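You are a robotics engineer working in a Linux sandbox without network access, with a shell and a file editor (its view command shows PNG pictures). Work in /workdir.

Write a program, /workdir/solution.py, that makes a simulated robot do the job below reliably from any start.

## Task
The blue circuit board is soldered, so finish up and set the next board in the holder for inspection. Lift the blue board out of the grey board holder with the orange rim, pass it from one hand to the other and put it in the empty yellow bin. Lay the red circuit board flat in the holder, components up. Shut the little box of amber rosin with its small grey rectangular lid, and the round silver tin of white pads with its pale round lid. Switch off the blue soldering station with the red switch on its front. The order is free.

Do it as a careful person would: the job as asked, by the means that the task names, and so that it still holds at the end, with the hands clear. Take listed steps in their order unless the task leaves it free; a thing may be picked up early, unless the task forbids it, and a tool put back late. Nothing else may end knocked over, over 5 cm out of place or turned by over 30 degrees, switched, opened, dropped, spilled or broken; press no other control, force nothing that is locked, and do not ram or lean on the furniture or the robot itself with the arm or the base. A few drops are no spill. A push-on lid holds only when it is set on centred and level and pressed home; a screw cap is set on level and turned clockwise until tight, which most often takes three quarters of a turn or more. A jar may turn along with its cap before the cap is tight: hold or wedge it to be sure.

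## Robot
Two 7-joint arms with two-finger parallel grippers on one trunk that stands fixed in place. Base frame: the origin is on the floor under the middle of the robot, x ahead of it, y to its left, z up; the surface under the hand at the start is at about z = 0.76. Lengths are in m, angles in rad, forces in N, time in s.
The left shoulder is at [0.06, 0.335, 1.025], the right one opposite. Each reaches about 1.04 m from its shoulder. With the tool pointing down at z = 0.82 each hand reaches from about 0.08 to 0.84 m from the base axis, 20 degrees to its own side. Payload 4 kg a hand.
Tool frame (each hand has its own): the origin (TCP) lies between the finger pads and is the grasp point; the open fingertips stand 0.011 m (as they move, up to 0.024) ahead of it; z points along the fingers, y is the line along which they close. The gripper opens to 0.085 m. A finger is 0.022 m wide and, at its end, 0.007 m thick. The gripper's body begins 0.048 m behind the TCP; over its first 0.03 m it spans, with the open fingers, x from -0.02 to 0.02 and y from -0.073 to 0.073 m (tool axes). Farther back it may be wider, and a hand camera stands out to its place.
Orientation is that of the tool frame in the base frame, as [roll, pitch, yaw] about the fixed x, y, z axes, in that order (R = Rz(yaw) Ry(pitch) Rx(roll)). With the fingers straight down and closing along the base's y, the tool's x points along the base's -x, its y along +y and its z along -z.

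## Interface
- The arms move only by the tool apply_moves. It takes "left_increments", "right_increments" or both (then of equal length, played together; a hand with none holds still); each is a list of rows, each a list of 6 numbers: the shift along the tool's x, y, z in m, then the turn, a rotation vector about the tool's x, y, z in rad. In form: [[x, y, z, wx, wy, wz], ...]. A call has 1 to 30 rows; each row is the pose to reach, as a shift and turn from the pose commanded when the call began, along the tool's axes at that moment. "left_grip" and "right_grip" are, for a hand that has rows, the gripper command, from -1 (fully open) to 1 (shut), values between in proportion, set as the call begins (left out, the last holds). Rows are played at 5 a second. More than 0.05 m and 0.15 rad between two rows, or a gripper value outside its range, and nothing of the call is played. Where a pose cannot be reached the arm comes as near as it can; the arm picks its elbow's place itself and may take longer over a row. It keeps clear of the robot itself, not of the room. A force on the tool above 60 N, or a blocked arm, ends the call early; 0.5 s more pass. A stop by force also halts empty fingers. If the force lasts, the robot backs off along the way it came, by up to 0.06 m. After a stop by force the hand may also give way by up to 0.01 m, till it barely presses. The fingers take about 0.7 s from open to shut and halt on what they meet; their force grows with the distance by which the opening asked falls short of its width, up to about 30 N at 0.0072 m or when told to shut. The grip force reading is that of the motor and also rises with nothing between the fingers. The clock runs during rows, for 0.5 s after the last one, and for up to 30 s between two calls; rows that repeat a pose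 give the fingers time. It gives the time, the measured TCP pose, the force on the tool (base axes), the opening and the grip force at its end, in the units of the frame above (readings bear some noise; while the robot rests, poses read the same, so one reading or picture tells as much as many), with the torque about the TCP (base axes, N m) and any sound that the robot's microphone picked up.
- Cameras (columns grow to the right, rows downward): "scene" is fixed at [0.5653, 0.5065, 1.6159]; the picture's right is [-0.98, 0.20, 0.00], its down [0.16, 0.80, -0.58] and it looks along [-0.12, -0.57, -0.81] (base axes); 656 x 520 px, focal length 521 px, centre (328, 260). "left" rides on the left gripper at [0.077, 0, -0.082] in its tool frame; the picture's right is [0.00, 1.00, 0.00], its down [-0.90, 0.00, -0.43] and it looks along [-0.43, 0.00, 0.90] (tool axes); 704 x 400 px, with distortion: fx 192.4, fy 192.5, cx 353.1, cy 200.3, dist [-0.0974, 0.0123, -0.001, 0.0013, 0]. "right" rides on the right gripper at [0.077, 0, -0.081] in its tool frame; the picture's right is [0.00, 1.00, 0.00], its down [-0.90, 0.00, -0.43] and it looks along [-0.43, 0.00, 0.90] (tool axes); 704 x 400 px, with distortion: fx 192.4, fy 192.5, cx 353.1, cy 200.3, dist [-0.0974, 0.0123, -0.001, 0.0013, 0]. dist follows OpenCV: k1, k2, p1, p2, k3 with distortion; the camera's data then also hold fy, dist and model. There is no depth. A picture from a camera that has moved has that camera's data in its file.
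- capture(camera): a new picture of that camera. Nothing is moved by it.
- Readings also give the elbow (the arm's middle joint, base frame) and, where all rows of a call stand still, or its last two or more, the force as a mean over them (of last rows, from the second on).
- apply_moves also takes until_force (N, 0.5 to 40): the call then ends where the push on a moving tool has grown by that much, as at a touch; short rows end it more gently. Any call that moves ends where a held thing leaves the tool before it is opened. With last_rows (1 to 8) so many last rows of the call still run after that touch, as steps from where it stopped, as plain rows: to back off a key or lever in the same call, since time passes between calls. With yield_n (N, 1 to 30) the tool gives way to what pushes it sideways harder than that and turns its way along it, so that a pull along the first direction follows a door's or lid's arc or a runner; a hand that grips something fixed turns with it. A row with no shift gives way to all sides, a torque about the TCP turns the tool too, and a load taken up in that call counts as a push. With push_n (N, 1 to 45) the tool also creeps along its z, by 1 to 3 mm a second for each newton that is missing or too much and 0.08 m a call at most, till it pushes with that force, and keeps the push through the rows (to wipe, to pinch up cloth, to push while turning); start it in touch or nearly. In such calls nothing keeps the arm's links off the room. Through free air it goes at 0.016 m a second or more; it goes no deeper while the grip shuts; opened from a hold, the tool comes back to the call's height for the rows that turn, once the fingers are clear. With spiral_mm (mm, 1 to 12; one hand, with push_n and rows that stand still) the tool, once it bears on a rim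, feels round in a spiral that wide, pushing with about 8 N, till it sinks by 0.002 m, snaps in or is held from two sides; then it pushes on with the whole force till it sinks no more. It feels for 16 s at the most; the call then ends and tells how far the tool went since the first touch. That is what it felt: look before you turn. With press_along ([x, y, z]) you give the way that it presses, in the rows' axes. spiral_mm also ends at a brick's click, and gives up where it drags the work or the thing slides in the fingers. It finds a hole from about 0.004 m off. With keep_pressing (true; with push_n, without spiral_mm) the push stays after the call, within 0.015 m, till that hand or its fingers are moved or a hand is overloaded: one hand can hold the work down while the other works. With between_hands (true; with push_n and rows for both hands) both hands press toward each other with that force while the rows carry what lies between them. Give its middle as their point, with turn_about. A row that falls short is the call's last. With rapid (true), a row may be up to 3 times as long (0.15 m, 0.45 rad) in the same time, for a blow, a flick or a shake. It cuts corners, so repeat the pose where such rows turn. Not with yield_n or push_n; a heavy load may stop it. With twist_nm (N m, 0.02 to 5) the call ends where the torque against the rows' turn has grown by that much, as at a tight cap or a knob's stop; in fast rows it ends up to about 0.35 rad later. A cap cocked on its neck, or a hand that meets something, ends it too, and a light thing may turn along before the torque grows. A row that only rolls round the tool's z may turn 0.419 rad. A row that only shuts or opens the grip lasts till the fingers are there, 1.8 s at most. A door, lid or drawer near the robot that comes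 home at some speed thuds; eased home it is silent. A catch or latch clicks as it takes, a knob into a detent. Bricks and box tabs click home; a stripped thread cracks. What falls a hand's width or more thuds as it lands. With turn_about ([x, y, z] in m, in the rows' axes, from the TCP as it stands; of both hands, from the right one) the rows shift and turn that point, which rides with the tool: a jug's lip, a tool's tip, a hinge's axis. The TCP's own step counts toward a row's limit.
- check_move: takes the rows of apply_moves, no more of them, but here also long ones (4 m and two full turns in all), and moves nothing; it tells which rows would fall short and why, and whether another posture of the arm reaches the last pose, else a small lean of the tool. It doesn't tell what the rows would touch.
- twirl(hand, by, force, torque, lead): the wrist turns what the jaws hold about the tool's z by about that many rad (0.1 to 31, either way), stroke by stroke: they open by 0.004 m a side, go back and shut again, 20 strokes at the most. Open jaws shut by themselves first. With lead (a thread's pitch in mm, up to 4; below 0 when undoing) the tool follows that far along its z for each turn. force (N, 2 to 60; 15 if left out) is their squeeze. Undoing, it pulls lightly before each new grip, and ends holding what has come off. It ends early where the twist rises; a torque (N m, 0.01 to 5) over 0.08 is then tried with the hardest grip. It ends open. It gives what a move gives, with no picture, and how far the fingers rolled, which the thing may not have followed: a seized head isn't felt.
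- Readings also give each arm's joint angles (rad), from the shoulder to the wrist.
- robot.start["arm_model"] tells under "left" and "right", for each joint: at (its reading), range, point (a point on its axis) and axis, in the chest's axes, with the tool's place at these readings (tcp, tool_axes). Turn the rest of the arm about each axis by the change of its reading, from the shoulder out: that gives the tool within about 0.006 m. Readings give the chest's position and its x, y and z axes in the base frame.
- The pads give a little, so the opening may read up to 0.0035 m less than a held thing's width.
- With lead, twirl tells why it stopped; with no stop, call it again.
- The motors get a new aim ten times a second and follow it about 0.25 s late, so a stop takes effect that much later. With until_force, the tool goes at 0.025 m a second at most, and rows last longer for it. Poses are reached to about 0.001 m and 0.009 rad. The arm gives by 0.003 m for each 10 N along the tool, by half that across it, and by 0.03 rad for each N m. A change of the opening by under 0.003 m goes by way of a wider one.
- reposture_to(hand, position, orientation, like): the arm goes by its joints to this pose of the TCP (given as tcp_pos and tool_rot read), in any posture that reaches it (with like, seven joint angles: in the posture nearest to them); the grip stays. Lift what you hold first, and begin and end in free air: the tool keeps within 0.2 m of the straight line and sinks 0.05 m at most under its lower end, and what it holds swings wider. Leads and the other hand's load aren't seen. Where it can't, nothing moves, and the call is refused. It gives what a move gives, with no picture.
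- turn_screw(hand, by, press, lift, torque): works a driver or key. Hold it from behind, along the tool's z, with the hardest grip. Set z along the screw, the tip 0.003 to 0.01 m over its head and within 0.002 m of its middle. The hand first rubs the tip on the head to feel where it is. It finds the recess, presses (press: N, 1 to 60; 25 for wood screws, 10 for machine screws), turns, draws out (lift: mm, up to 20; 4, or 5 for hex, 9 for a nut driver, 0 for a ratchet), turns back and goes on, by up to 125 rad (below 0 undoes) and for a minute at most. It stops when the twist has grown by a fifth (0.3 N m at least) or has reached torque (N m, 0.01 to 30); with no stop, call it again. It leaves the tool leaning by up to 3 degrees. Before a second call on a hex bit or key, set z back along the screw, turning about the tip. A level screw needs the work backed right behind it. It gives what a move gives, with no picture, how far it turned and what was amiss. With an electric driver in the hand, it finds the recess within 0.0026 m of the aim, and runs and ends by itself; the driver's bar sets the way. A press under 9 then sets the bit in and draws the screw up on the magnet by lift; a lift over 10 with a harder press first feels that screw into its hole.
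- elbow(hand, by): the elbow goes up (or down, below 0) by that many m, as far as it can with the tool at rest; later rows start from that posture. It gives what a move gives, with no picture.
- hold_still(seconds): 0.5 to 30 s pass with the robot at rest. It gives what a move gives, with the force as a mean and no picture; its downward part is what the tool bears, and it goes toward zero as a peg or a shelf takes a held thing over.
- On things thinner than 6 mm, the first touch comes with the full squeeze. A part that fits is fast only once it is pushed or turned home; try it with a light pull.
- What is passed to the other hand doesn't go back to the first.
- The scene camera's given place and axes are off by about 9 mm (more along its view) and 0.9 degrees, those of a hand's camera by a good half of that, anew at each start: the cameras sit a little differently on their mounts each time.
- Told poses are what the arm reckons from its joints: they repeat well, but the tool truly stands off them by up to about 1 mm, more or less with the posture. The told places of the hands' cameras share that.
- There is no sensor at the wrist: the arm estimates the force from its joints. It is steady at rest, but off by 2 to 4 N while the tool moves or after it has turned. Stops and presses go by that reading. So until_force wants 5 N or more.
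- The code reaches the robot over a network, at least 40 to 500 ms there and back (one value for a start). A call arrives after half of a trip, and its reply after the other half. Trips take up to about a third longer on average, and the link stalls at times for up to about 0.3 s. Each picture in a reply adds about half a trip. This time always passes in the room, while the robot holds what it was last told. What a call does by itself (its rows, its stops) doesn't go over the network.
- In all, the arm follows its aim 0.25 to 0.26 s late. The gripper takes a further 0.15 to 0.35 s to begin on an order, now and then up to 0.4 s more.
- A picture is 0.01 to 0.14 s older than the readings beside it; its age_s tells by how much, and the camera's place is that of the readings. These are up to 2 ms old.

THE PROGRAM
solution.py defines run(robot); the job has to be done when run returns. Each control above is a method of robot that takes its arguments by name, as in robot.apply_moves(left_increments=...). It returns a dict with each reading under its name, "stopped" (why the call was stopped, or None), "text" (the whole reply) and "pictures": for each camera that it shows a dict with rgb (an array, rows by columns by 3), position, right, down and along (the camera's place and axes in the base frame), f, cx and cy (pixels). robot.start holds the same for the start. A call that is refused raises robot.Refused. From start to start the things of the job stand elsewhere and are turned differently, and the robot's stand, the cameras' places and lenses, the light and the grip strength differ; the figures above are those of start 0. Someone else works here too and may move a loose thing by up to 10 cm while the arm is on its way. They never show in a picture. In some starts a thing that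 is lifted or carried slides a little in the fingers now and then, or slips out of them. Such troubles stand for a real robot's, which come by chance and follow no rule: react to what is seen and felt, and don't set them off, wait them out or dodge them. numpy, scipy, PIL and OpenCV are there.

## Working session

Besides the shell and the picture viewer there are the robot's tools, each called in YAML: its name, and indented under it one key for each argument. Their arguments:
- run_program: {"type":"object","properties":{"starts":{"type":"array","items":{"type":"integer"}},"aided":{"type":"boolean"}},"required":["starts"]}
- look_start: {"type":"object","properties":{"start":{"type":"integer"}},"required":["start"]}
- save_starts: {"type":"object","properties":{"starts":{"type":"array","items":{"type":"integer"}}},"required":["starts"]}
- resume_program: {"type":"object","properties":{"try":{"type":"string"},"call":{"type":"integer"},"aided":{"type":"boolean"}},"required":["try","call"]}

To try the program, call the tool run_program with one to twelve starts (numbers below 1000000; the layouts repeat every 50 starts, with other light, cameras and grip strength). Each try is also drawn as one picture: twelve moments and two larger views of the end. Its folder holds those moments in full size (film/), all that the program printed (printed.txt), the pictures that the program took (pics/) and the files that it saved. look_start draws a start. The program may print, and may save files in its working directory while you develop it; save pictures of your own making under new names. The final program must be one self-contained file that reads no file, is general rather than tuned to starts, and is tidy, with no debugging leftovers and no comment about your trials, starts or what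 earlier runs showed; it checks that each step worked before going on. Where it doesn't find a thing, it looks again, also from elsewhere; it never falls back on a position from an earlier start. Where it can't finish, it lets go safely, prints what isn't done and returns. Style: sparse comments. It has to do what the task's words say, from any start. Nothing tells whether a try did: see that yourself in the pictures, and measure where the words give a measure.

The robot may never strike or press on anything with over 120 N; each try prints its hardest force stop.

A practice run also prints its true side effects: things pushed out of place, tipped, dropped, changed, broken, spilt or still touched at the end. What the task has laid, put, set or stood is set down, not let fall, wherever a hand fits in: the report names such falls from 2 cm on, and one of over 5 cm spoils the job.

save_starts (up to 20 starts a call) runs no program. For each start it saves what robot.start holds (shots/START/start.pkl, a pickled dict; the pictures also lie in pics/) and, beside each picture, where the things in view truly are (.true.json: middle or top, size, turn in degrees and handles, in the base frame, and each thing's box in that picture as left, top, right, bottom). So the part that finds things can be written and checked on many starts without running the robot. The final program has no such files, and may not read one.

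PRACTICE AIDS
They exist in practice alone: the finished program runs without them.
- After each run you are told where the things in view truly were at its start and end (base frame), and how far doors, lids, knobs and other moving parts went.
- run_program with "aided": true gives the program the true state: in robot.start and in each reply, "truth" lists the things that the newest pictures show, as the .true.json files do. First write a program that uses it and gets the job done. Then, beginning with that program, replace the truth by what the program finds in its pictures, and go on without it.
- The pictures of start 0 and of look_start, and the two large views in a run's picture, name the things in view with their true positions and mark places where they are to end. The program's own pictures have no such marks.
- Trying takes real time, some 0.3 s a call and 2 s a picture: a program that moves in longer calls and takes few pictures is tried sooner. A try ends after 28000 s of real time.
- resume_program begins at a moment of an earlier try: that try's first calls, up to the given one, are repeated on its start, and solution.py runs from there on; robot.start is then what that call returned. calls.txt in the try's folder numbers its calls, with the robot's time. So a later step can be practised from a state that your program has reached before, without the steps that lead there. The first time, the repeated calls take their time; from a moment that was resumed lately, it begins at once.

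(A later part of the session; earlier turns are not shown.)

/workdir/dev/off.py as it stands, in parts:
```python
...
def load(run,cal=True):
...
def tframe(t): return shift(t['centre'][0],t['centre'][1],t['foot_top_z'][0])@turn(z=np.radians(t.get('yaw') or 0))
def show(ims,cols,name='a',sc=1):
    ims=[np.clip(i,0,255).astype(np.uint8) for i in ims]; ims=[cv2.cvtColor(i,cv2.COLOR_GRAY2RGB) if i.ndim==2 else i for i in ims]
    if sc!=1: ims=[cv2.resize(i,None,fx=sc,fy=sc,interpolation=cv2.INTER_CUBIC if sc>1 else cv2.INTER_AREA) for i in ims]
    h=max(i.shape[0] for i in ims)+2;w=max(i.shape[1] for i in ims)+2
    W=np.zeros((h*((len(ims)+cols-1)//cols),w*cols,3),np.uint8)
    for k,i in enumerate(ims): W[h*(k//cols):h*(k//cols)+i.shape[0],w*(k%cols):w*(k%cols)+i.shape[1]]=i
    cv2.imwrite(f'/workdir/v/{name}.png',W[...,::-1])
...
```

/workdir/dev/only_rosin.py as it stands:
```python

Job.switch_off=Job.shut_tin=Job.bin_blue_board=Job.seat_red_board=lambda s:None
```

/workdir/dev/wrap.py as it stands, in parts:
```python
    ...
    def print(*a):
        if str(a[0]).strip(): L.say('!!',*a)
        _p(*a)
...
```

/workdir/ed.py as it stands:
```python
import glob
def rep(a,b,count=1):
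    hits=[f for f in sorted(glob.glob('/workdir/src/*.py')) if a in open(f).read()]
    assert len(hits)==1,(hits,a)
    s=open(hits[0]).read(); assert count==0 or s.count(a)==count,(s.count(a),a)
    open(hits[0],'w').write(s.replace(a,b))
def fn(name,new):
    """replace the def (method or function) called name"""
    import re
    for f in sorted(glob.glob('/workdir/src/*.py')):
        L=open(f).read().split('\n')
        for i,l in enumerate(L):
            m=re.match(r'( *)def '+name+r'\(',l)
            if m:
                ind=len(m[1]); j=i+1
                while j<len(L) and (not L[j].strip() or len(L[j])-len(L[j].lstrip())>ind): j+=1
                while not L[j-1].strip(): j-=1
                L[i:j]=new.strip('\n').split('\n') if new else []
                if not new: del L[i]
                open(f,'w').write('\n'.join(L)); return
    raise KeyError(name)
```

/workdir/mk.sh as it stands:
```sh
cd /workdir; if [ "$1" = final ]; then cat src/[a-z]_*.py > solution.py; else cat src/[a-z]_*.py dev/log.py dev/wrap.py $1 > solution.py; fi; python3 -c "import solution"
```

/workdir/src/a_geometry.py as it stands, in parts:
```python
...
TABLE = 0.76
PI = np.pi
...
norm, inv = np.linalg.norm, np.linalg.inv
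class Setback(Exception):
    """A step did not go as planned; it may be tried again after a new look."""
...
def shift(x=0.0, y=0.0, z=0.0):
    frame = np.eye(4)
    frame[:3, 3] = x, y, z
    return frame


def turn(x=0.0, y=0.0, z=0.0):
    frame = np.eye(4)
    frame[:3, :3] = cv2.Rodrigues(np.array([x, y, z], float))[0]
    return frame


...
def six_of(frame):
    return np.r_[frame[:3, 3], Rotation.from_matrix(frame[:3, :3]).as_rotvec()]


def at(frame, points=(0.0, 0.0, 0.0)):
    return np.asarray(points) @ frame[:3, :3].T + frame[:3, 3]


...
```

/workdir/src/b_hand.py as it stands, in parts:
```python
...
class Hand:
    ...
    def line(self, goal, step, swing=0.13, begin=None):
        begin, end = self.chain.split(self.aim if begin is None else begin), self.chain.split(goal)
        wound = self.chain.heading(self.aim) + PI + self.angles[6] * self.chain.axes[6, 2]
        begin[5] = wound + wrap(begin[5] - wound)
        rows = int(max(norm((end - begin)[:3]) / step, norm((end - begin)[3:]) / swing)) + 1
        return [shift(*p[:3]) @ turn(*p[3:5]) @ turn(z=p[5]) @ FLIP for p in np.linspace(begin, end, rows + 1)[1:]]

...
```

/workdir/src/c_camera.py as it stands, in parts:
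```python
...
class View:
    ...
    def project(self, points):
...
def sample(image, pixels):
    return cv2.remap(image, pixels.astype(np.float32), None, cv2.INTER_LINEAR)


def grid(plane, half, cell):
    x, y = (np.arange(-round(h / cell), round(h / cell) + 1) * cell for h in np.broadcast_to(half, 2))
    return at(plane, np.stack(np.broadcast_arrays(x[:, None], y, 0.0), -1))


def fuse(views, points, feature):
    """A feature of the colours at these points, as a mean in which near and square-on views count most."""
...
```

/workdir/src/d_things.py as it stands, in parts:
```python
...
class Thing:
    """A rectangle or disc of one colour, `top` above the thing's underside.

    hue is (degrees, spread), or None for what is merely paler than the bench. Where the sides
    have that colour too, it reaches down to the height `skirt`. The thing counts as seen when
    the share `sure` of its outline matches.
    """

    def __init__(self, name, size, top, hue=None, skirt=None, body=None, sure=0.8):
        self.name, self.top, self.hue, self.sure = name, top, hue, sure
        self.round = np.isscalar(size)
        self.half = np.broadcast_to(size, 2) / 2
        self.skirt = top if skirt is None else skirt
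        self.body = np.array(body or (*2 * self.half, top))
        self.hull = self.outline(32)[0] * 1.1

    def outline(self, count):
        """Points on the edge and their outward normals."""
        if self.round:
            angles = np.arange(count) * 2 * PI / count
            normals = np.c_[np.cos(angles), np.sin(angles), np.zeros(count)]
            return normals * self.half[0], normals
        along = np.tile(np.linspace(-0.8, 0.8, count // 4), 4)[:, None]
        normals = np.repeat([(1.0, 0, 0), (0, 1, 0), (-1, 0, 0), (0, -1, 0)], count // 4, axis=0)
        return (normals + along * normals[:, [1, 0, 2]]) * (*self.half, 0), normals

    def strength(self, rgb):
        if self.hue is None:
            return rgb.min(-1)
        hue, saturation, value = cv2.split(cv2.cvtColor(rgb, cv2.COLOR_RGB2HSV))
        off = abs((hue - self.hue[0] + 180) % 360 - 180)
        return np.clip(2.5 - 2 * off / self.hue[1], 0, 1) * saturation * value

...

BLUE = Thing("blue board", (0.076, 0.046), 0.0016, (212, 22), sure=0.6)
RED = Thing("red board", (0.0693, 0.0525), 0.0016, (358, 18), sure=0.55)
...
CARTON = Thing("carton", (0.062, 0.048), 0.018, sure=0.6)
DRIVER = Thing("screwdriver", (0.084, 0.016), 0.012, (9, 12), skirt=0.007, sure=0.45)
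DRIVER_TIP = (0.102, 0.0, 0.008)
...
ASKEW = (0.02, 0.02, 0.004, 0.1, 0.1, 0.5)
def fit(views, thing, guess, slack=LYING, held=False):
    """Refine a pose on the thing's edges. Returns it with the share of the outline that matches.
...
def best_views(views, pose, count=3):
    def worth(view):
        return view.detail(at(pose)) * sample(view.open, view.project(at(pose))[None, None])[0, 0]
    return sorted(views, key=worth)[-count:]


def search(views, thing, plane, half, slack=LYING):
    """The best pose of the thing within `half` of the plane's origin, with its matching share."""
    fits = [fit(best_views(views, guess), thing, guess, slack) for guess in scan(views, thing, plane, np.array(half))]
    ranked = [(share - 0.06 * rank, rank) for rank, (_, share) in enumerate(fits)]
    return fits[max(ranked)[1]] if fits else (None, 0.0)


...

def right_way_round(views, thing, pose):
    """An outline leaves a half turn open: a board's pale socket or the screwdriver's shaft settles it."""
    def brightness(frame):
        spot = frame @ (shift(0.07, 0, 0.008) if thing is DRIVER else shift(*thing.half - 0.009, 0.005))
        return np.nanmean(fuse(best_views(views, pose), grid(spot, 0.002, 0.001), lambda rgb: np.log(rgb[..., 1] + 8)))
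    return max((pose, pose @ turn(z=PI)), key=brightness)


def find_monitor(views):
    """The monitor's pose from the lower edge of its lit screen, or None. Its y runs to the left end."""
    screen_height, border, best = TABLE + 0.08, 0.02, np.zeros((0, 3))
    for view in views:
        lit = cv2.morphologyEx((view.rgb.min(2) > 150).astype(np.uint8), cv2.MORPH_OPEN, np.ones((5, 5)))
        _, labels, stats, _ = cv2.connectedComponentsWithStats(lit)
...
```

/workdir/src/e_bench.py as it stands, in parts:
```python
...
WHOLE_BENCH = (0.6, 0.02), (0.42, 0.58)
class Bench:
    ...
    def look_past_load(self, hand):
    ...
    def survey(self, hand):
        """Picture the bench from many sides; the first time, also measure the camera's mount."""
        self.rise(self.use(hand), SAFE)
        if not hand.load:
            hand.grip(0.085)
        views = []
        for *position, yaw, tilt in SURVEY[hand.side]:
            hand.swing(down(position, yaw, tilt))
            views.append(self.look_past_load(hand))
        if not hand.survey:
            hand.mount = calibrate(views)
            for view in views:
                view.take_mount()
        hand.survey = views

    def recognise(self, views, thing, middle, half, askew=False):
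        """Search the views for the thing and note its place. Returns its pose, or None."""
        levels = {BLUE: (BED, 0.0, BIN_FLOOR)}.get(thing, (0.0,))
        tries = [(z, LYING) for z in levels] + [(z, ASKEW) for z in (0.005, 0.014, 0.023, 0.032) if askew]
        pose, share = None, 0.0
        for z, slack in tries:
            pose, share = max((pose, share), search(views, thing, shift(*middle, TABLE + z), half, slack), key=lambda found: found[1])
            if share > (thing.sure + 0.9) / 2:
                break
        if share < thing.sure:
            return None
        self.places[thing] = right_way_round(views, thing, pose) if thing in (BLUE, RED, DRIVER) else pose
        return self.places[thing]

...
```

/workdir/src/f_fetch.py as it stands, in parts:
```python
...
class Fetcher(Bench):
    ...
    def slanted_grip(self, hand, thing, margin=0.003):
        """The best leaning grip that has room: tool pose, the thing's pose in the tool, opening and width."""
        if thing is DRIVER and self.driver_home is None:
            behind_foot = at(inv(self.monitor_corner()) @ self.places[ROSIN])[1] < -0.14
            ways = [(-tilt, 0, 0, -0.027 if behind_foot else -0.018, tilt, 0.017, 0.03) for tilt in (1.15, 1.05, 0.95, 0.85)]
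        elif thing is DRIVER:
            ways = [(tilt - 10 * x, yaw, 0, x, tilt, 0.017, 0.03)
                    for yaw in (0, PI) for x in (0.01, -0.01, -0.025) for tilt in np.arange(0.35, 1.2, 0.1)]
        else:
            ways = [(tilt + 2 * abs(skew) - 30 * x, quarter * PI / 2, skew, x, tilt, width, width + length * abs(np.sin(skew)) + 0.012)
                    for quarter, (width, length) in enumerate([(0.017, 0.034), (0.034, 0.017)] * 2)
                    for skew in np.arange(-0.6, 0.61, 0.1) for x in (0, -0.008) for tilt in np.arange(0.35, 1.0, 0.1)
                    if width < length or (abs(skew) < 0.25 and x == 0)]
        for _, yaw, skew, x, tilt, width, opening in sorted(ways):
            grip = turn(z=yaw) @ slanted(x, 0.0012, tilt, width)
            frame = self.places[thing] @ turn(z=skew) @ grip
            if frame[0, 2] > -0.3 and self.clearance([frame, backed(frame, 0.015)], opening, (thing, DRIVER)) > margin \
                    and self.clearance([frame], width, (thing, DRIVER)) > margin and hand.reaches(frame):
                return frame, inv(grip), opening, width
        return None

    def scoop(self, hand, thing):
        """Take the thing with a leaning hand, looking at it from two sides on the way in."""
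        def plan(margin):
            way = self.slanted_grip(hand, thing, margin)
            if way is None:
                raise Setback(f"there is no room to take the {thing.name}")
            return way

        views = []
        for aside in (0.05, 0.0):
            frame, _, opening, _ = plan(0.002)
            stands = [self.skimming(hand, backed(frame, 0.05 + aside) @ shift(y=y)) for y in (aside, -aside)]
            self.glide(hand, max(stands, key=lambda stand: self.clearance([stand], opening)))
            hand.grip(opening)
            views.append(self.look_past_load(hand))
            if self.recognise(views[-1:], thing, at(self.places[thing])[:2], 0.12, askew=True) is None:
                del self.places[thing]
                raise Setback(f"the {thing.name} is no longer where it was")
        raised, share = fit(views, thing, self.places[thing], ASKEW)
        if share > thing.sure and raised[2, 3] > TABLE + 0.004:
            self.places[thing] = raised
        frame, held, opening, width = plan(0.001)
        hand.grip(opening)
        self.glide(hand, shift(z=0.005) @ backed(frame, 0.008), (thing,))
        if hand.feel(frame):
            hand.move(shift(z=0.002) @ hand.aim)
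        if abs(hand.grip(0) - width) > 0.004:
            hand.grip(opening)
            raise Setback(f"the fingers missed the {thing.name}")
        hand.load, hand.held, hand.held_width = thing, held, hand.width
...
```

```bash
cd /workdir && cat > dev/t10.py <<'E'
exec(open('/workdir/dev/off.py').read())
V={v.n:v for v in load('runs/019_start12')}
ims=[]
def crop(v,half=(110,75)):
    t=v.s['truth']['cross screwdriver']; P=tframe(t)@shift(-.03)
    c=v.project(at(P,(0.01,0,0.008)))
    im=cv2.getRectSubPix(255*(np.clip(v.rgb,0,255)/255)**.7,(2*half[0],2*half[1]),tuple(c))
    print(v.n,t)
    return im
for n in (107,111,130,144,173): ims.append(crop(V[n]))
s=[v for v in V.values() if 'survey' in v.who and 'cross screwdriver' in v.s['truth']]
P=tframe(s[-1].s['truth']['cross screwdriver'])
ims+= [crop(v) for v in best_views(s,P,1)]
show(ims,2,'a',2.6)
E
python3 dev/t10.py
```

```text
107 {'name': 'cross screwdriver', 'centre': [0.633, 0.11, 0.768], 'size': [0.144, 0.018, 0.016], 'yaw': 82.0, 'tilt': 0, 'foot_top_z': [0.76, 0.776]}
111 {'name': 'cross screwdriver', 'centre': [0.633, 0.11, 0.768], 'size': [0.144, 0.018, 0.016], 'yaw': 82.0, 'tilt': 0, 'foot_top_z': [0.76, 0.776]}
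130 {'name': 'cross screwdriver', 'centre': [0.633, 0.099, 0.768], 'size': [0.144, 0.018, 0.016], 'yaw': 89.0, 'tilt': 0, 'foot_top_z': [0.76, 0.776]}
144 {'name': 'cross screwdriver', 'centre': [0.602, 0.098, 0.768], 'size': [0.144, 0.018, 0.016], 'yaw': 91.0, 'tilt': 0, 'foot_top_z': [0.76, 0.776]}
173 {'name': 'cross screwdriver', 'centre': [0.595, 0.098, 0.768], 'size': [0.144, 0.018, 0.016], 'yaw': 81.0, 'tilt': 0, 'foot_top_z': [0.76, 0.776]}
64 {'name': 'cross screwdriver', 'centre': [0.633, 0.11, 0.768], 'size': [0.144, 0.018, 0.016], 'yaw': 82.0, 'tilt': 0, 'foot_top_z': [0.76, 0.776]}
```

View /workdir/v/a.png

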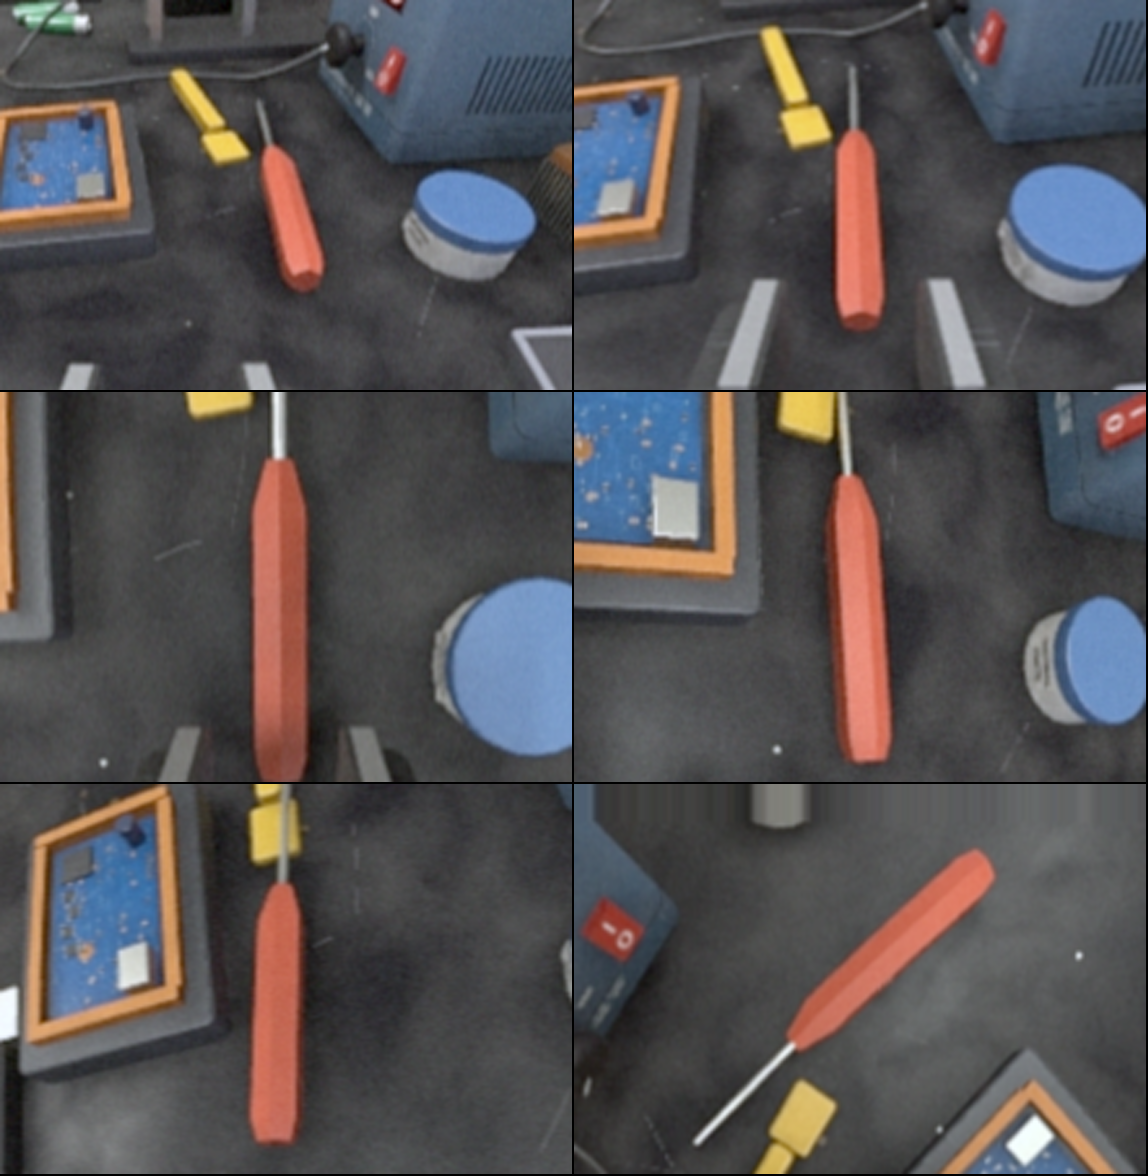

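```bash
cd /workdir && cat > /tmp/e1.py <<'E'
import sys; sys.path.insert(0,'/workdir')
from ed import *
fn('right_way_round','''
def right_way_round(views, thing, pose):
    """An outline leaves a half turn open: a board's pale socket or the screwdriver's shaft settles it."""
    def paleness(spot, half):
        return fuse(best_views(views, pose), grid(spot, half, 0.001), lambda rgb: np.log(rgb[..., 1] + 8))

    def mark(frame):
        if thing is not DRIVER:
            return np.nanmean(paleness(frame @ shift(*thing.half - 0.009, 0.005), 0.002))
        across = np.median(np.nan_to_num(paleness(frame @ shift(0.068, 0, 0.008), (0.018, 0.01)), nan=4.0), axis=0)
        return (across[4:-4] - np.maximum(across[:-8], across[8:])).max()
    return max((pose, pose @ turn(z=PI)), key=mark)
''')
rep("0.12, askew=True) is None:\n                del self.places[thing]\n                raise Setback(f\"the {thing.name} is no longer where it was\")\n        raised, share = fit(views, thing, self.places[thing], ASKEW)\n        if share > thing.sure and raised[2, 3] > TABLE + 0.004:\n            self.places[thing] = raised\n",
    "0.12) is None:\n                del self.places[thing]\n                raise Setback(f\"the {thing.name} is no longer where it was\")\n")
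rep("        views = []\n        for aside in (0.05, 0.0):","        for aside in (0.05, 0.0):")
rep("            views.append(self.look_past_load(hand))\n            if self.recognise(views[-1:], thing,","            if self.recognise([self.look_past_load(hand)], thing,")
rep("[(tilt - 10 * x, yaw, 0, x, tilt, 0.017, 0.03)","[(abs(tilt - 0.8) - 10 * x, yaw, 0, x, tilt, 0.017, 0.03)")
rep("            if way is None:\n                raise","            if way is None:\n                del self.places[thing]\n                raise")
E
python3 /tmp/e1.py && cat > dev/t11.py <<'E'
exec(open('/workdir/dev/off.py').read())
for r in sorted(glob.glob('runs/01[3-9]_*')):
    if not os.path.exists(r+'/shots.pkl'): continue
    V=load(r); s=[v for v in V if 'take_stock' in v.who]
    J=Bench.__new__(Bench); J.places={}
    p=J.recognise(s,DRIVER,*WHOLE_BENCH); t=[v.s['truth'] for v in s if 'cross screwdriver' in v.s['truth']][-1]['cross screwdriver']
    P=tframe(t)@shift(-.03); e=six_of(inv(P)@p); print(r,(e[:3]*1000).round(1),np.degrees(e[5]).round(1))
    for v in V:
        if 'scoop<borrow' in v.who:
            P=tframe(v.s['truth']['cross screwdriver'])@shift(-.03)
            p=J.recognise([v],DRIVER,at(P)[:2],.12)
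            if p is None: print('   ',v.n,'none'); continue
            e=six_of(inv(P)@p); print('   ',v.n,(e[:3]*1000).round(1),np.degrees(e[5]).round(1))
E
python3 dev/t11.py
```

```text
Traceback (most recent call last):
  File "/workdir/dev/t11.py", line 4, in <module>
    V=load(r); s=[v for v in V if 'take_stock' in v.who]
  File "<string>", line 16, in load
  File "/workdir/src/c_camera.py", line 104, in calibrate
    raise Setback("the camera's mount could not be measured")
Setback: the camera's mount could not be measured
```

```bash
cd /workdir && sed -i 's/    V=load(r); s=/    try: V=load(r)\n    except Setback: print(r,"nocal"); continue\n    s=/' dev/t11.py && python3 dev/t11.py
```

```text
runs/013_start33 nocalTraceback (most recent call last):
  File "/workdir/dev/t11.py", line 9, in <module>
    P=tframe(t)@shift(-.03); e=six_of(inv(P)@p); print(r,(e[:3]*1000).round(1),np.degrees(e[5]).round(1))
                                      ~~~~~~^~
ValueError: matmul: Input operand 1 does not have enough dimensions (has 0, gufunc core with signature (n?,k),(k,m?)->(n?,m?) requires 1)
```

```bash
cd /workdir && sed -i 's/^    P=tframe(t)@shift(-.03); e=/    if p is None: print(r,"NONE"); continue\n    P=tframe(t)@shift(-.03); e=/' dev/t11.py && python3 dev/t11.py; ls runs/013_start33; grep -c PIC runs/013_start33/log.txt
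```

```text
runs/013_start33 nocal
runs/014_start1 NONE
runs/014_start19 [-3.5 -0.3  0. ] -2.0
runs/014_start33 [-3.1  2.  -0. ] -0.0
runs/015_start26 nocal
runs/016_start30 nocal
calls.txt
film
film.png
log.txt
pics
printed.txt
shots.pkl
solution.py
0Traceback (most recent call last):
  File "/workdir/dev/t11.py", line 8, in <module>
    p=J.recognise(s,DRIVER,*WHOLE_BENCH); t=[v.s['truth'] for v in s if 'cross screwdriver' in v.s['truth']][-1]['cross screwdriver']
  File "/workdir/src/e_bench.py", line 109, in recognise
    pose, share = max((pose, share), search(views, thing, shift(*middle, TABLE + z), half, slack), key=lambda found: found[1])
                                     ~~~~~~^^^^^^^^^^^^^^^^^^^^^^^^^^^^^^^^^^^^^^^^^^^^^^^^^^^^^^
  File "/workdir/src/d_things.py", line 156, in search
    fits = [fit(best_views(views, guess), thing, guess, slack) for guess in scan(views, thing, plane, np.array(half))]
                                                                            ~~~~^^^^^^^^^^^^^^^^^^^^^^^^^^^^^^^^^^^^^
  File "/workdir/src/d_things.py", line 79, in scan
    picture = cv2.GaussianBlur(picture, (0, 0), 0.7)
cv2.error: OpenCV(4.12.0) :-1: error: (-5:Bad argument) in function 'GaussianBlur'
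> Overload resolution failed:
>  - src is not a numpy array, neither a scalar
>  - Expected Ptr<cv::UMat> for argument 'src'
```

```bash
cd /workdir && cat > dev/t11.py <<'E'
exec(open('/workdir/dev/off.py').read())
for r in sorted(glob.glob('runs/0*_*')):
    if not os.path.exists(r+'/shots.pkl'): continue
    try: V=load(r)
    except Exception: continue
    s=[v for v in V if 'take_stock' in v.who]
    J=Bench.__new__(Bench); J.places={}
    if s:
        t=[v.s['truth'] for v in s if 'cross screwdriver' in v.s['truth']][-1]['cross screwdriver']
        P=tframe(t)@shift(-.03)
        p,sh=search(s,DRIVER,shift(*WHOLE_BENCH[0],TABLE),WHOLE_BENCH[1])
        if p is None: print(r,'NONE'); continue
        p=right_way_round(s,DRIVER,p)
        e=six_of(inv(P)@p); print(r,(e[:3]*1000).round(1),np.degrees(e[5]).round(1),'share %.2f'%sh)
    for v in V:
        if 'scoop<borrow' in v.who:
            P=tframe(v.s['truth']['cross screwdriver'])@shift(-.03)
            p,sh=search([v],DRIVER,shift(*at(P)[:2],TABLE),.12)
            if p is None: print('   ',v.n,'none'); continue
            p=right_way_round([v],DRIVER,p)
            e=six_of(inv(P)@p); print('   ',v.n,(e[:3]*1000).round(1),np.degrees(e[5]).round(1),'share %.2f'%sh)
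E
python3 dev/t11.py
```

```text
runs/011_start0 [0.9 0.5 0. ] -0.0 share 0.51
runs/012_start1 [-1.6  1.7  0. ] 0.2 share 0.53
runs/012_start19 [-3.5 -0.8  0. ] -2.1 share 0.52
runs/012_start2 [1.6 0.5 0. ] 2.1 share 0.52
runs/012_start33 [-3.   2.2 -0. ] -0.4 share 0.59
runs/012_start4 [0.7 1.8 0. ] 0.2 share 0.53
runs/012_start8 [ 0.4  0.3 -0. ] -0.3 share 0.53
runs/014_start1 [ 2.1 -1.3  0.1] -3.5 share 0.39
runs/014_start19 [-3.5 -0.3  0. ] -2.0 share 0.53
runs/014_start33 [-3.1  2.  -0. ] -0.0 share 0.62
runs/018_start12 [ 0.7  0.7 -0.1] -0.1 share 0.59
    103 [ 2.1  1.5 -0.1] 0.1 share 0.94
    107 [-4.9  1.4  0. ] -0.5 share 0.73
    119 [-2.1  3.7 -3. ] 1.6 share 0.64
    123 [-2.6  0.4 -3. ] -0.1 share 0.75
    132 [ 8.8  0.4 -3. ] 0.4 share 0.86
    136 [-1.8  0.2 -3. ] 0.4 share 0.80
    145 [ 7.5 -0.3 -3. ] 0.2 share 0.86
    149 [-2.7 -0.5 -3. ] 0.3 share 0.80
    158 [ 8.7  0.4 -3. ] -0.4 share 0.84
    162 [-2.1  0.2 -3. ] -0.3 share 0.77
    171 [ 9.  -0.1 -3. ] -0.3 share 0.78
    175 [-1.7 -0.1 -3. ] -0.0 share 0.75
runs/018_start26 [-3.8  0.9  0. ] 0.1 share 0.64
runs/019_start12 [ 0.6  0.9 -0. ] -0.0 share 0.58
    107 [ 2.9  0.7 -0.1] -1.5 share 0.77
    111 [ 0.4  1.2 -0. ] -0.5 share 0.89
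    126 [-2.9  2.1 -0. ] -0.1 share 0.72
    130 [-3.1  2.4 -0.1] 0.2 share 0.52
    140 [-2.6  3.  -0.1] 3.0 share 0.45
    144 [-2.3  2.4  0. ] -0.1 share 0.78
    155 [-2.9  0.7 -0. ] 179.7 share 0.55
    159 [1.8 2.  0.1] -0.0 share 0.66
    169 [-137.4  155.7   -0. ] 45.9 share 0.71
    173 [-2.6  1.3  0. ] -179.5 share 0.50
    188 [0.6 2.1 4.1] -0.4 share 0.83
    192 [-2.9  1.4  3.9] -1.4 share 0.55
    230 [-5.3  0.   0. ] -2.0 share 0.70
runs/019_start21 [-3.1  0.9 -0. ] -2.3 share 0.52
```

```bash
cd /workdir && cat > dev/t10.py <<'E'
exec(open('/workdir/dev/off.py').read())
V={v.n:v for v in load('runs/019_start12')}
ims=[]
for n in (64,130,144,173,111):
    v=V[n]; t=v.s['truth']['cross screwdriver']; P=tframe(t)@shift(-.03,0,.008)
    e=at(inv(P)@v.frame); P=P@turn(x=-np.arctan2(e[1],e[2]))
    im=sample(v.rgb,v.project(grid(P@shift(.03),(.09,.018),.00015))).transpose(1,0,2).copy()
    s=DRIVER.strength(im); m=s>0.5*np.median(s[110:130,200:600]); w=m.sum(0)*.15; c=(m*np.arange(-120,121)[:,None]).sum(0)/np.maximum(m.sum(0),1)*.15
    print(n,(e*1000).round(),[(x,round(w[int((x+60)/.15)],1)) for x in (-46,-44,-43,-42,-41,-40,-38,-36,-34,-30,0,24,28,32,36,40,42,44,46,48)],c[400].round(1))
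    for x in range(-60,120,10): cv2.line(im,(int((x+60)/.15),0),(int((x+60)/.15),30 if x else 60),(255,255,255),1)
    ims.append(im*1.3)
show(ims,1,'a',1)
E
python3 dev/t10.py | sed 's/np.float64//g'
```

```text
64 [ 37.  34. 211.] [(-46, (11.0)), (-44, (12.3)), (-43, (12.9)), (-42, (13.6)), (-41, (14.1)), (-40, (14.4)), (-38, (14.7)), (-36, (14.8)), (-34, (14.8)), (-30, (15.0)), (0, (14.7)), (24, (14.7)), (28, (14.4)), (32, (12.9)), (36, (10.8)), (40, (8.8)), (42, (7.2)), (44, (0.0)), (46, (0.0)), (48, (0.0))] -0.1
130 [ -4.   2. 142.] [(-46, (0.0)), (-44, (10.0)), (-43, (11.0)), (-42, (11.7)), (-41, (12.2)), (-40, (12.8)), (-38, (13.4)), (-36, (13.8)), (-34, (14.2)), (-30, (14.4)), (0, (14.8)), (24, (15.3)), (28, (15.3)), (32, (14.8)), (36, (12.9)), (40, (11.0)), (42, (9.8)), (44, (8.7)), (46, (0.3)), (48, (0.0))] 1.8
144 [-39.  74. 139.] [(-46, (0.0)), (-44, (9.9)), (-43, (11.5)), (-42, (12.4)), (-41, (13.0)), (-40, (13.8)), (-38, (14.6)), (-36, (14.6)), (-34, (14.8)), (-30, (15.0)), (0, (15.0)), (24, (14.2)), (28, (14.2)), (32, (14.0)), (36, (12.3)), (40, (10.2)), (42, (9.3)), (44, (8.4)), (46, (6.6)), (48, (0.0))] 0.5
173 [-71. -46. 143.] [(-46, (0.0)), (-44, (9.8)), (-43, (11.4)), (-42, (12.2)), (-41, (12.8)), (-40, (13.2)), (-38, (14.2)), (-36, (14.7)), (-34, (14.8)), (-30, (14.7)), (0, (14.8)), (24, (14.7)), (28, (14.7)), (32, (14.4)), (36, (12.8)), (40, (10.6)), (42, (9.4)), (44, (8.2)), (46, (6.1)), (48, (0.0))] 2.7
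111 [-125.    3.  134.] [(-46, (0.0)), (-44, (2.2)), (-43, (10.4)), (-42, (11.8)), (-41, (12.4)), (-40, (13.0)), (-38, (14.0)), (-36, (14.6)), (-34, (14.8)), (-30, (15.0)), (0, (15.3)), (24, (15.3)), (28, (15.4)), (32, (15.3)), (36, (14.6)), (40, (12.8)), (42, (11.2)), (44, (9.9)), (46, (8.2)), (48, (5.8))] 1.3
```

View /workdir/v/a.png

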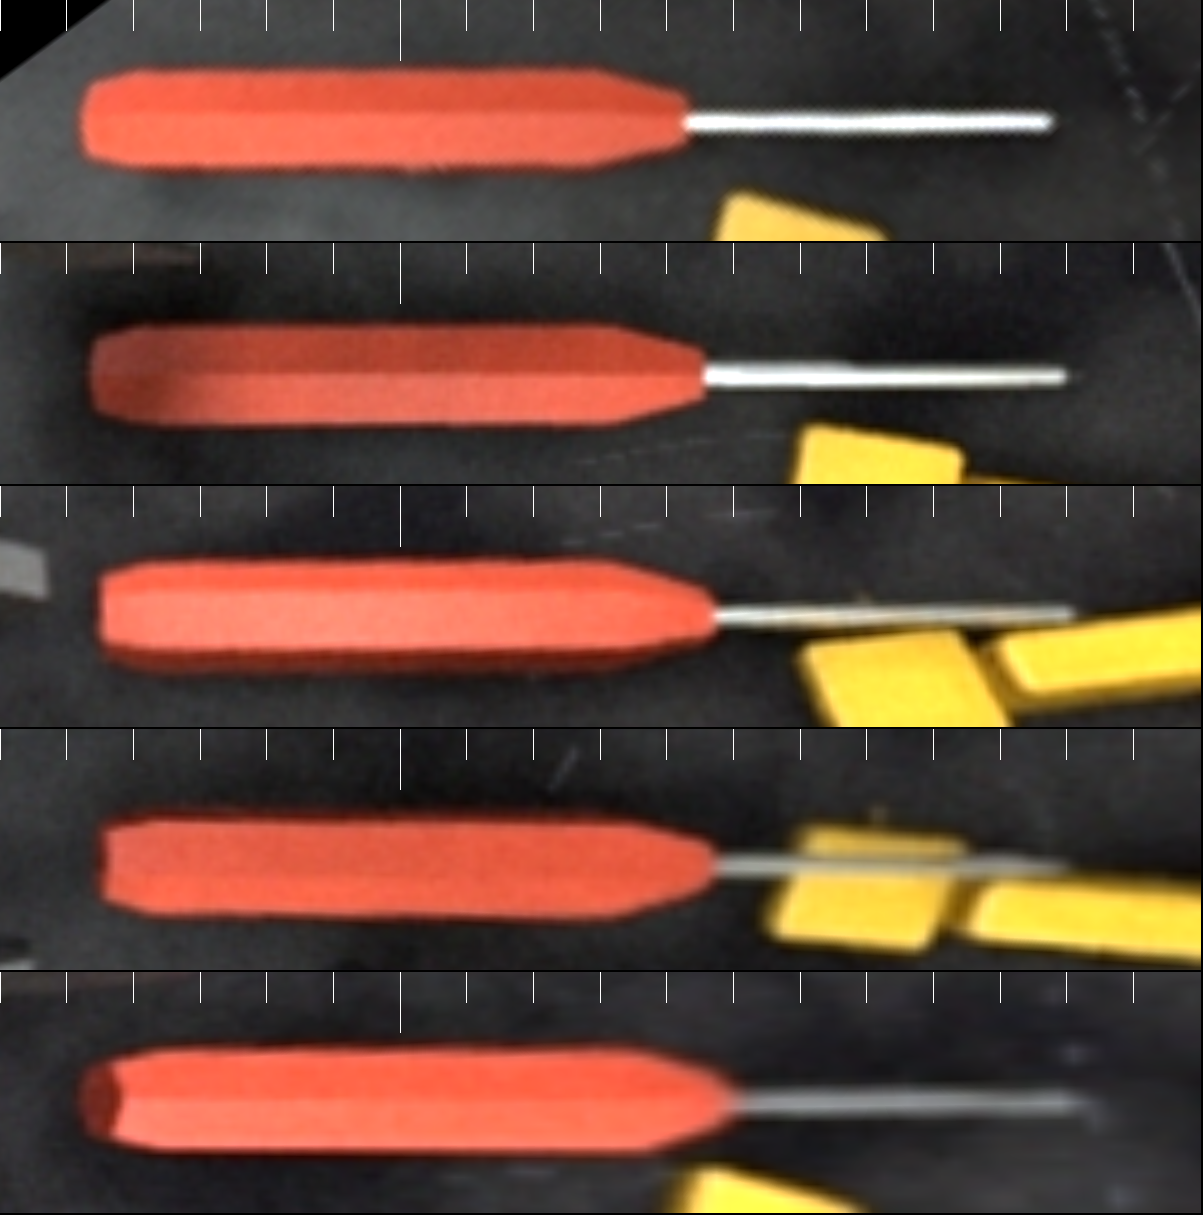

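```bash
cd /workdir && cat > /tmp/e1.py <<'E'
import sys; sys.path.insert(0,'/workdir')
from ed import *
rep("skirt=None, body=None, sure=0.8):\n        self.name, self.top, self.hue, self.sure = name, top, hue, sure","skirt=None, body=None, sure=0.8, straight=(0.8, 0.8)):\n        self.name, self.top, self.hue, self.sure, self.straight = name, top, hue, sure, straight")
rep("along = np.tile(np.linspace(-0.8, 0.8, count // 4), 4)[:, None]","along = np.tile(np.linspace(-1, 1, count // 4), 4)[:, None] * (*self.straight, 0)")
rep('(0.084, 0.016), 0.012, (9, 12), skirt=0.007, sure=0.45)','(0.092, 0.0148), 0.0105, (9, 12), skirt=0.0055, body=(0.092, 0.018, 0.016),\n               sure=0.6, straight=(0.66, 0.25))')
rep("    the share `sure` of its outline matches.","    the share `sure` of its outline matches; of each side, the middle share `straight` is used.")
E
python3 /tmp/e1.py && python3 dev/t11.py
```

```text
runs/011_start0 [-2.5 -1.5 -0.4] -0.0 share 0.76
runs/012_start1 [ 1.  -0.2 -0.2] 0.2 share 0.64
runs/012_start19 [-0.2 -1.1 -0.2] -0.1 share 0.74
runs/012_start2 [ 0.4 -1.4 -0.1] 0.5 share 0.65
runs/012_start33 [-1.9 -2.5 -0.1] -0.1 share 0.56
runs/012_start4 [-1.  -0.1 -0.2] 0.1 share 0.61
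runs/012_start8 [-3.2 -1.8 -0.2] -0.9 share 0.65
runs/014_start1 [-0.6 -1.8 -0.3] -0.9 share 0.77
runs/014_start19 [-0.1 -0.6 -0.2] -0.1 share 0.73
runs/014_start33 [-1.4 -1.4 -0.2] 3.3 share 0.58
runs/018_start12 [-2.8 -0.3 -0.3] -0.0 share 0.82
    103 [-1.5  1.4  0.2] 0.0 share 1.00
    107 [-0.3  1.3  0.1] 0.2 share 1.00
    119 [10.7  4.4 -3.1] 0.2 share 0.81
    123 [ 1.9  0.3 -2.9] -0.1 share 0.75
    132 [ 4.   0.4 -2.9] 0.3 share 0.75
    136 [ 2.4  0.2 -2.9] 0.2 share 0.75
    145 [14.  -0.3 -3. ] 0.2 share 0.75
    149 [ 1.8 -0.5 -2.9] 0.3 share 0.75
    158 [15.6  0.5 -3. ] -0.3 share 0.75
    162 [ 2.2  0.2 -2.9] -0.1 share 0.75
    171 [ 3.4 -0.  -2.9] -0.1 share 0.75
    175 [ 2.3 -0.1 -2.9] -0.1 share 0.75
runs/018_start26 [-2.4 -1.4 -0.5] 0.0 share 0.75
runs/019_start12 [-2.7 -0.1 -0.1] -0.0 share 0.82
    107 [ 9.2  0.3 -0.1] 0.3 share 0.73
    111 [-1.1  1.3  0.2] -0.0 share 1.00
    126 [ 0.9  1.3 -0.1] -0.5 share 0.69
    130 [ 0.   1.7 -0.2] -0.3 share 0.75
    140 [ 1.1  4.  -0.3] 0.7 share 0.62
    144 [ 1.1  1.  -0.1] -1.3 share 0.66
    155 [ 1.1  2.6 -0.2] 178.0 share 0.53
    159 [-1.2  1.6  0. ] 0.5 share 0.67
    169 [ 1.   1.9 -0.2] 0.4 share 0.75
    173 [ 1.4  2.9 -0.2] 1.4 share 0.70
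    188 [ 143.4 -122.7    4. ] 136.0 share 0.64
    192 [-0.2  1.6  3.7] -0.1 share 1.00
    230 [-0.6 -0.5  0.1] -0.2 share 0.98
runs/019_start21 [-1.7  0.7 -0.1] -0.1 share 0.81
```

```bash
cd /workdir && sed 's/^for r in/_s=DRIVER.strength\nDRIVER.strength_in_glare=lambda rgb:100*_s(rgb)\/(rgb.max(-1)+30)\nDRIVER.half=np.array([.0465,float(sys.argv[1])\/2])\nfor r in/' dev/t11.py > /tmp/t11b.py; python3 /tmp/t11b.py 0.0165 > /tmp/o1 & python3 /tmp/t11b.py 0.0175 > /tmp/o2; wait; paste /tmp/o1 /tmp/o2 | sed 's/runs\/0.._start//g' | column -t -s$'\t'
```

```text
bash: column: command not found
```

```bash
cd /workdir && paste /tmp/o1 /tmp/o2 | sed -e 's/runs\/0.._start//g' -e 's/share//g'
```

```text
0 [-2.1 -1.9  0.1] -0.1  0.83	0 [-2.1 -1.5  0. ] -0.1  0.84
1 [-0.1 -0.4 -0.2] 0.1  0.91	1 [-0.1 -0.3 -0.3] 0.1  0.94
19 [-1.6 -1.  -0.2] -0.0  0.88	19 [-1.5 -1.1 -0.2] 0.1  0.88
2 [-1.  -1.6  0.1] 0.2  0.76	2 [-1.  -0.8  0.2] -0.1  0.85
33 [-1.   0.3 -0. ] -0.1  0.80	33 [-1.   0.8 -0.1] -0.3  0.92
4 [-2.  -0.7 -0. ] 0.3  0.79	4 [-2.  -0.1 -0. ] 0.1  0.83
8 [-2.5 -0.6  0.1] -0.5  0.84	8 [-2.5 -0.9  0.1] 0.2  0.94
1 [-0.8 -1.  -0.1] -0.1  0.90	1 [-0.8 -0.9 -0.1] -0.0  0.99
19 [-1.4 -0.5 -0.2] -0.1  0.90	19 [-1.4 -0.7 -0.2] 0.1  0.88
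33 [-0.9  0.9 -0.1] -2.0  0.76	33 [-1.   0.7 -0.1] -0.6  0.92
12 [-1.6 -0.5 -0.3] 0.1  0.86	12 [-1.7 -0.6 -0.4] 0.1  0.89
    103 [-2.3  1.7  0.1] -1.2  0.59	    103 [-2.2  1.5  0.1] 0.0  0.75
    107 [-0.6  0.8  0.2] 0.2  0.83	    107 [-0.6  1.2  0.2] 0.1  0.98
    119 [ 2.5  4.2 -2.9] -0.2  0.75	    119 [ 9.   4.3 -2.9] -0.3  0.83
    123 [ 2.4  0.9 -2.9] 0.2  0.67	    123 [ 2.4  0.7 -2.9] -0.4  0.75
    132 [ 3.7  1.  -2.9] 0.4  0.72	    132 [12.2  0.7 -3. ] -0.5  0.88
    136 [ 2.9  0.6 -2.9] 0.4  0.67	    136 [ 3.   0.4 -3. ] -0.2  0.73
    145 [ 3.1  0.2 -2.9] 0.3  0.66	    145 [ 3.3  0.  -3. ] -0.3  0.75
    149 [ 2.2 -0.1 -2.9] 0.3  0.72	    149 [ 2.3 -0.2 -3. ] -0.3  0.75
    158 [ 3.4  1.1 -2.9] 0.2  0.64	    158 [11.   0.7 -3. ] -0.8  0.78
    162 [ 7.4  0.6 -2.9] 0.2  0.94	    162 [ 7.4  0.4 -2.9] -0.5  1.00
    171 [ 3.8  0.6 -2.9] 0.0  0.66	    171 [ 3.8  0.4 -2.9] -0.6  0.75
    175 [ 2.7  0.3 -2.9] -0.0  0.70	    175 [ 2.7  0.1 -3. ] -0.6  0.75
26 [-2.1 -1.7 -0. ] 0.0  0.83	26 [-2.2 -1.4 -0.1] -0.1  0.83
12 [-1.6 -0.2 -0.3] 0.0  0.88	12 [-1.6 -0.5 -0.3] 0.1  0.88
    107 [-2.  -0.1  0.1] 0.3  0.52	    107 [-2.   0.6  0.1] 0.1  0.75
    111 [-0.9  1.2  0.2] -0.2  0.83	    111 [-0.8  1.1  0.2] 0.2  0.83
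    126 [ 0.2  0.9 -0.2] 0.5  0.72	    126 [ 0.2  1.2 -0.2] -0.2  0.92
    130 [-0.4  1.7 -0.2] -0.0  0.80	    130 [-0.6  1.7 -0.3] -0.1  0.81
    140 [ 0.7  3.  -0.3] 180.0  1.00	    140 [ 0.7  2.7 -0.3] -180.0  0.94
    144 [ 0.3  1.1 -0.2] 1.6  0.67	    144 [ 0.4  1.3 -0.1] 0.1  0.92
    155 [ 0.3  2.1 -0.3] -179.0  0.92	    155 [ 0.3  1.7 -0.3] -180.0  0.80
    159 [-1.2  1.8  0. ] -0.2  0.56	    159 [-0.5  0.7  0.1] 0.6  0.88
    169 [ 0.6  1.9 -0.2] 0.4  0.75	    169 [ 0.6  1.9 -0.3] 0.5  0.75
    173 [ 0.8  2.8 -0.1] 0.3  1.00	    173 [ 0.9  2.7 -0.2] 0.5  1.00
    188 [-0.3  2.5  4.2] -0.6  0.67	    188 [-0.4  2.   4.2] -0.6  0.61
    192 [-0.5  1.6  3.7] -0.0  1.00	    192 [-0.5  1.6  3.6] 0.2  1.00
    230 [-0.7 -1.3  0.1] 0.4  0.50	    230 [-1.3 -0.6  0.1] 0.3  0.61
21 [-1.   0.6 -0. ] 0.0  1.00	21 [-0.9  0.2 -0.2] -0.1  0.92
```

```bash
cd /workdir && cat > /tmp/e1.py <<'E'
import sys; sys.path.insert(0,'/workdir')
from ed import *
rep('''BLUE = Thing("blue''','''class Faceted(Thing):
    """A thing with faces in deep shade: its edge is where the colour ends, however dark."""

    def strength_in_glare(self, rgb):
        return 100 * self.strength(rgb) / (rgb.max(-1) + 30)


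BLUE = Thing("blue''')
rep('DRIVER = Thing("screwdriver", (0.092, 0.0148), 0.0105, (9, 12), skirt=0.0055, body=(0.092, 0.018, 0.016),\n               sure=0.6,','DRIVER = Faceted("screwdriver", (0.093, 0.0175), 0.0105, (9, 12), skirt=0.0055, body=(0.092, 0.018, 0.016),\n                 sure=0.55,')
rep('''        self.places[thing] = right_way_round(views, thing, pose) if thing in (BLUE, RED, DRIVER) else pose
        return self.places[thing]''','''        if thing is DRIVER and thing in self.places:
            pose = pose @ turn(z=PI if pose[:, 0] @ self.places[thing][:, 0] < 0 else 0)
        elif thing in (BLUE, RED, DRIVER):
            pose = right_way_round(views, thing, pose)
        self.places[thing] = pose
        return pose''')
E
python3 /tmp/e1.py && sh mk.sh dev/only_rosin.py
```

```text
(no output)
```

run_program:
  starts: [12,21]
  aided: true

```text
start 12: the program ran to its end; ended at 556 s after 235 calls; force stops 0; side effects: none; picture: runs/020_start12/film.png
truly, at the start (base frame, m): blue power board middle [0.53, 0.12, 0.779], turned -90.0 degrees; yellow parts bin middle [0.271, 0.319, 0.79], turned -29.0 degrees; salvaged circuit board middle [0.388, -0.047, 0.765], turned 127.0 degrees; board holder bed top [0.53, 0.12, 0.774], turned -90.0 degrees; rosin box middle [0.814, -0.181, 0.766], turned 102.0 degrees; alcohol pad tin middle [0.265, 0.041, 0.771], turned 48.0 degrees; soldering station switch middle [0.693, 0.134, 0.803], turned to 12.0 degrees (shut -12.0, open 12.0); drive caddy middle [0.416, -0.244, 0.785], turned -96.0 degrees; ashtray collar middle [0.67, -0.311, 0.847], turned -102.0 degrees; monitor panel middle [0.746, -0.343, 0.95], turned to -0.0 degrees (shut 0.0, open 15.0); rosin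 box lid middle [0.54, -0.23, 0.762], turned -90.0 degrees; card reader middle [0.476, -0.14, 0.764], turned 77.0 degrees; soldering iron middle [0.656, 0.29, 0.803], turned -90.0 degrees; rechargeable cell middle [0.528, 0.331, 0.767], turned -113.0 degrees; rechargeable cell middle [0.516, 0.364, 0.767], turned -82.0 degrees; iron cord middle [0.57, 0.245, 0.771]
truly, at the end (base frame, m): blue power board middle [0.53, 0.12, 0.779], turned -90.0 degrees; yellow parts bin middle [0.271, 0.319, 0.79], turned -29.0 degrees; salvaged circuit board middle [0.388, -0.047, 0.765], turned 127.0 degrees; board holder bed top [0.53, 0.12, 0.774], turned -90.0 degrees; rosin box middle [0.637, -0.203, 0.766], turned 179.0 degrees; alcohol pad tin middle [0.265, 0.041, 0.771], turned 48.0 degrees; soldering station switch middle [0.693, 0.134, 0.803], turned to 12.0 degrees (shut -12.0, open 12.0); solder reel middle [0.4, 0.513, 0.793], turned -90.0 degrees; laptop middle [0.333, -0.334, 0.78], turned -96.0 degrees; mouse main button middle [0.492, -0.449, 0.779], slid to -0.0 (shut 0.0, open 0.001); memory module middle [0.304, -0.341, 0.786], turned -96.0 degrees; computer mouse middle [0.499, -0.478, 0.774], turned -102.0 degrees; memory module middle [0.294, -0.34, 0.782], turned -96.0 degrees; mouse menu button middle [0.517, -0.454, 0.779], slid to -0.0 (shut 0.0, open 0.001); laptop lid middle [0.334, -0.334, 0.764], turned to -0.0 degrees (shut 0.0, open 130.0); blue memory bundle middle [0.506, -0.589, 0.785], turned -114.0 degrees
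truly, parts that move: soldering station switch turns from -12 (shut) to 12 (open) degrees: 12 at the start, 12 to 12 on the way, 12 at the end; monitor panel turns from 0 (shut) to 15 (open) degrees: -0 at the start, -0 to -0 on the way, -0 at the end; mouse main button slides from 0 (shut) to 1 (open) mm: -0 at the start, -0 to -0 on the way, -0 at the end; laptop lid turns from 0 (shut) to 130 (open) degrees: -0 at the start, -0 to -0 on the way, -0 at the end; mouse menu button slides from 0 (shut) to 1 (open) mm: -0 at the start, -0 to -0 on the way, -0 at the end; pad minus key slides from 0 (shut) to 3 (open) mm: -0 at the start, -0 to -0 on the way, -0 at the end; pad plus key slides from 0 (shut) to 3 (open) mm: -0 at the start, -0 to -0 on the way, -0 at the end; laptop fan wheel turns from 0 (shut) to 360 (open) degrees: 0 at the start, 0 to 0 on the way, 0 at the end

start 21: the program ran to its end; ended at 963 s after 418 calls; force stops 0; side effects: rosin box was pushed out of place; picture: runs/020_start21/film.png
truly, at the start (base frame, m): blue power board middle [0.53, 0.12, 0.779], turned -90.0 degrees; yellow parts bin middle [0.279, 0.343, 0.79], turned 59.0 degrees; salvaged circuit board middle [0.399, -0.013, 0.765], turned 70.0 degrees; board holder bed top [0.53, 0.12, 0.774], turned -90.0 degrees; rosin box middle [0.84, -0.307, 0.766], turned -26.0 degrees; alcohol pad tin middle [0.265, -0.023, 0.771], turned 54.0 degrees; soldering station switch middle [0.693, 0.134, 0.803], turned to 12.0 degrees (shut -12.0, open 12.0); soldering iron middle [0.656, 0.29, 0.803], turned -90.0 degrees; rechargeable cell middle [0.528, 0.331, 0.767], turned -113.0 degrees; iron cord middle [0.57, 0.245, 0.771]; rechargeable cell middle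 [0.516, 0.364, 0.767], turned -82.0 degrees; card reader middle [0.476, -0.14, 0.764], turned 77.0 degrees; drive caddy middle [0.416, -0.244, 0.785], turned -96.0 degrees; laptop fan wheel middle [0.299, -0.204, 0.785], turned to 0.0 degrees (shut 0.0, open 360.0); board holder middle [0.53, 0.12, 0.77], turned -90.0 degrees; brass wool middle [0.64, 0.363, 0.779], slid to -0.0 (shut 0.0, open 0.011)
truly, at the end (base frame, m): blue power board middle [0.53, 0.12, 0.779], turned -90.0 degrees; yellow parts bin middle [0.279, 0.343, 0.79], turned 59.0 degrees; salvaged circuit board middle [0.399, -0.013, 0.765], turned 70.0 degrees; board holder bed top [0.53, 0.12, 0.774], turned -90.0 degrees; rosin box middle [0.868, -0.267, 0.766], turned -62.0 degrees; alcohol pad tin middle [0.265, -0.023, 0.771], turned 54.0 degrees; soldering station switch middle [0.693, 0.134, 0.803], turned to 12.0 degrees (shut -12.0, open 12.0); laptop middle [0.333, -0.334, 0.78], turned -96.0 degrees; mouse main button middle [0.492, -0.449, 0.779], slid to -0.0 (shut 0.0, open 0.001); memory module middle [0.304, -0.341, 0.786], turned -96.0 degrees; mouse wheel middle [0.504, -0.453, 0.776], turned to 0.0 degrees (shut 0.0, open 360.0); computer mouse middle [0.499, -0.478, 0.774], turned -102.0 degrees; memory module middle [0.294, -0.34, 0.782], turned -96.0 degrees; mouse menu button middle [0.517, -0.454, 0.779], slid to -0.0 (shut 0.0, open 0.001); laptop lid middle [0.334, -0.334, 0.764], turned to -0.0 degrees (shut 0.0, open 130.0); blue memory bundle middle [0.506, -0.589, 0.785], turned -114.0 degrees
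truly, parts that move: soldering station switch turns from -12 (shut) to 12 (open) degrees: 12 at the start, 12 to 12 on the way, 12 at the end; laptop fan wheel turns from 0 (shut) to 360 (open) degrees: 0 at the start, 0 to 0 on the way, 0 at the end; brass wool slides from 0 (shut) to 11 (open) mm: -0 at the start, -0 to -0 on the way, -0 at the end; battery lock slider slides from 0 (shut) to 3 (open) mm: 0 at the start, 0 to 0 on the way, 0 at the end; laptop lid turns from 0 (shut) to 130 (open) degrees: -0 at the start, -0 to -0 on the way, -0 at the end; mouse main button slides from 0 (shut) to 1 (open) mm: -0 at the start, -0 to -0 on the way, -0 at the end; mouse wheel turns from 0 (shut) to 360 (open) degrees: 0 at the start, 0 to 0 on the way, 0 at the end; mouse menu button slides from 0 (shut) to 1 (open) mm: -0 at the start, -0 to -0 on the way, -0 at the end
```

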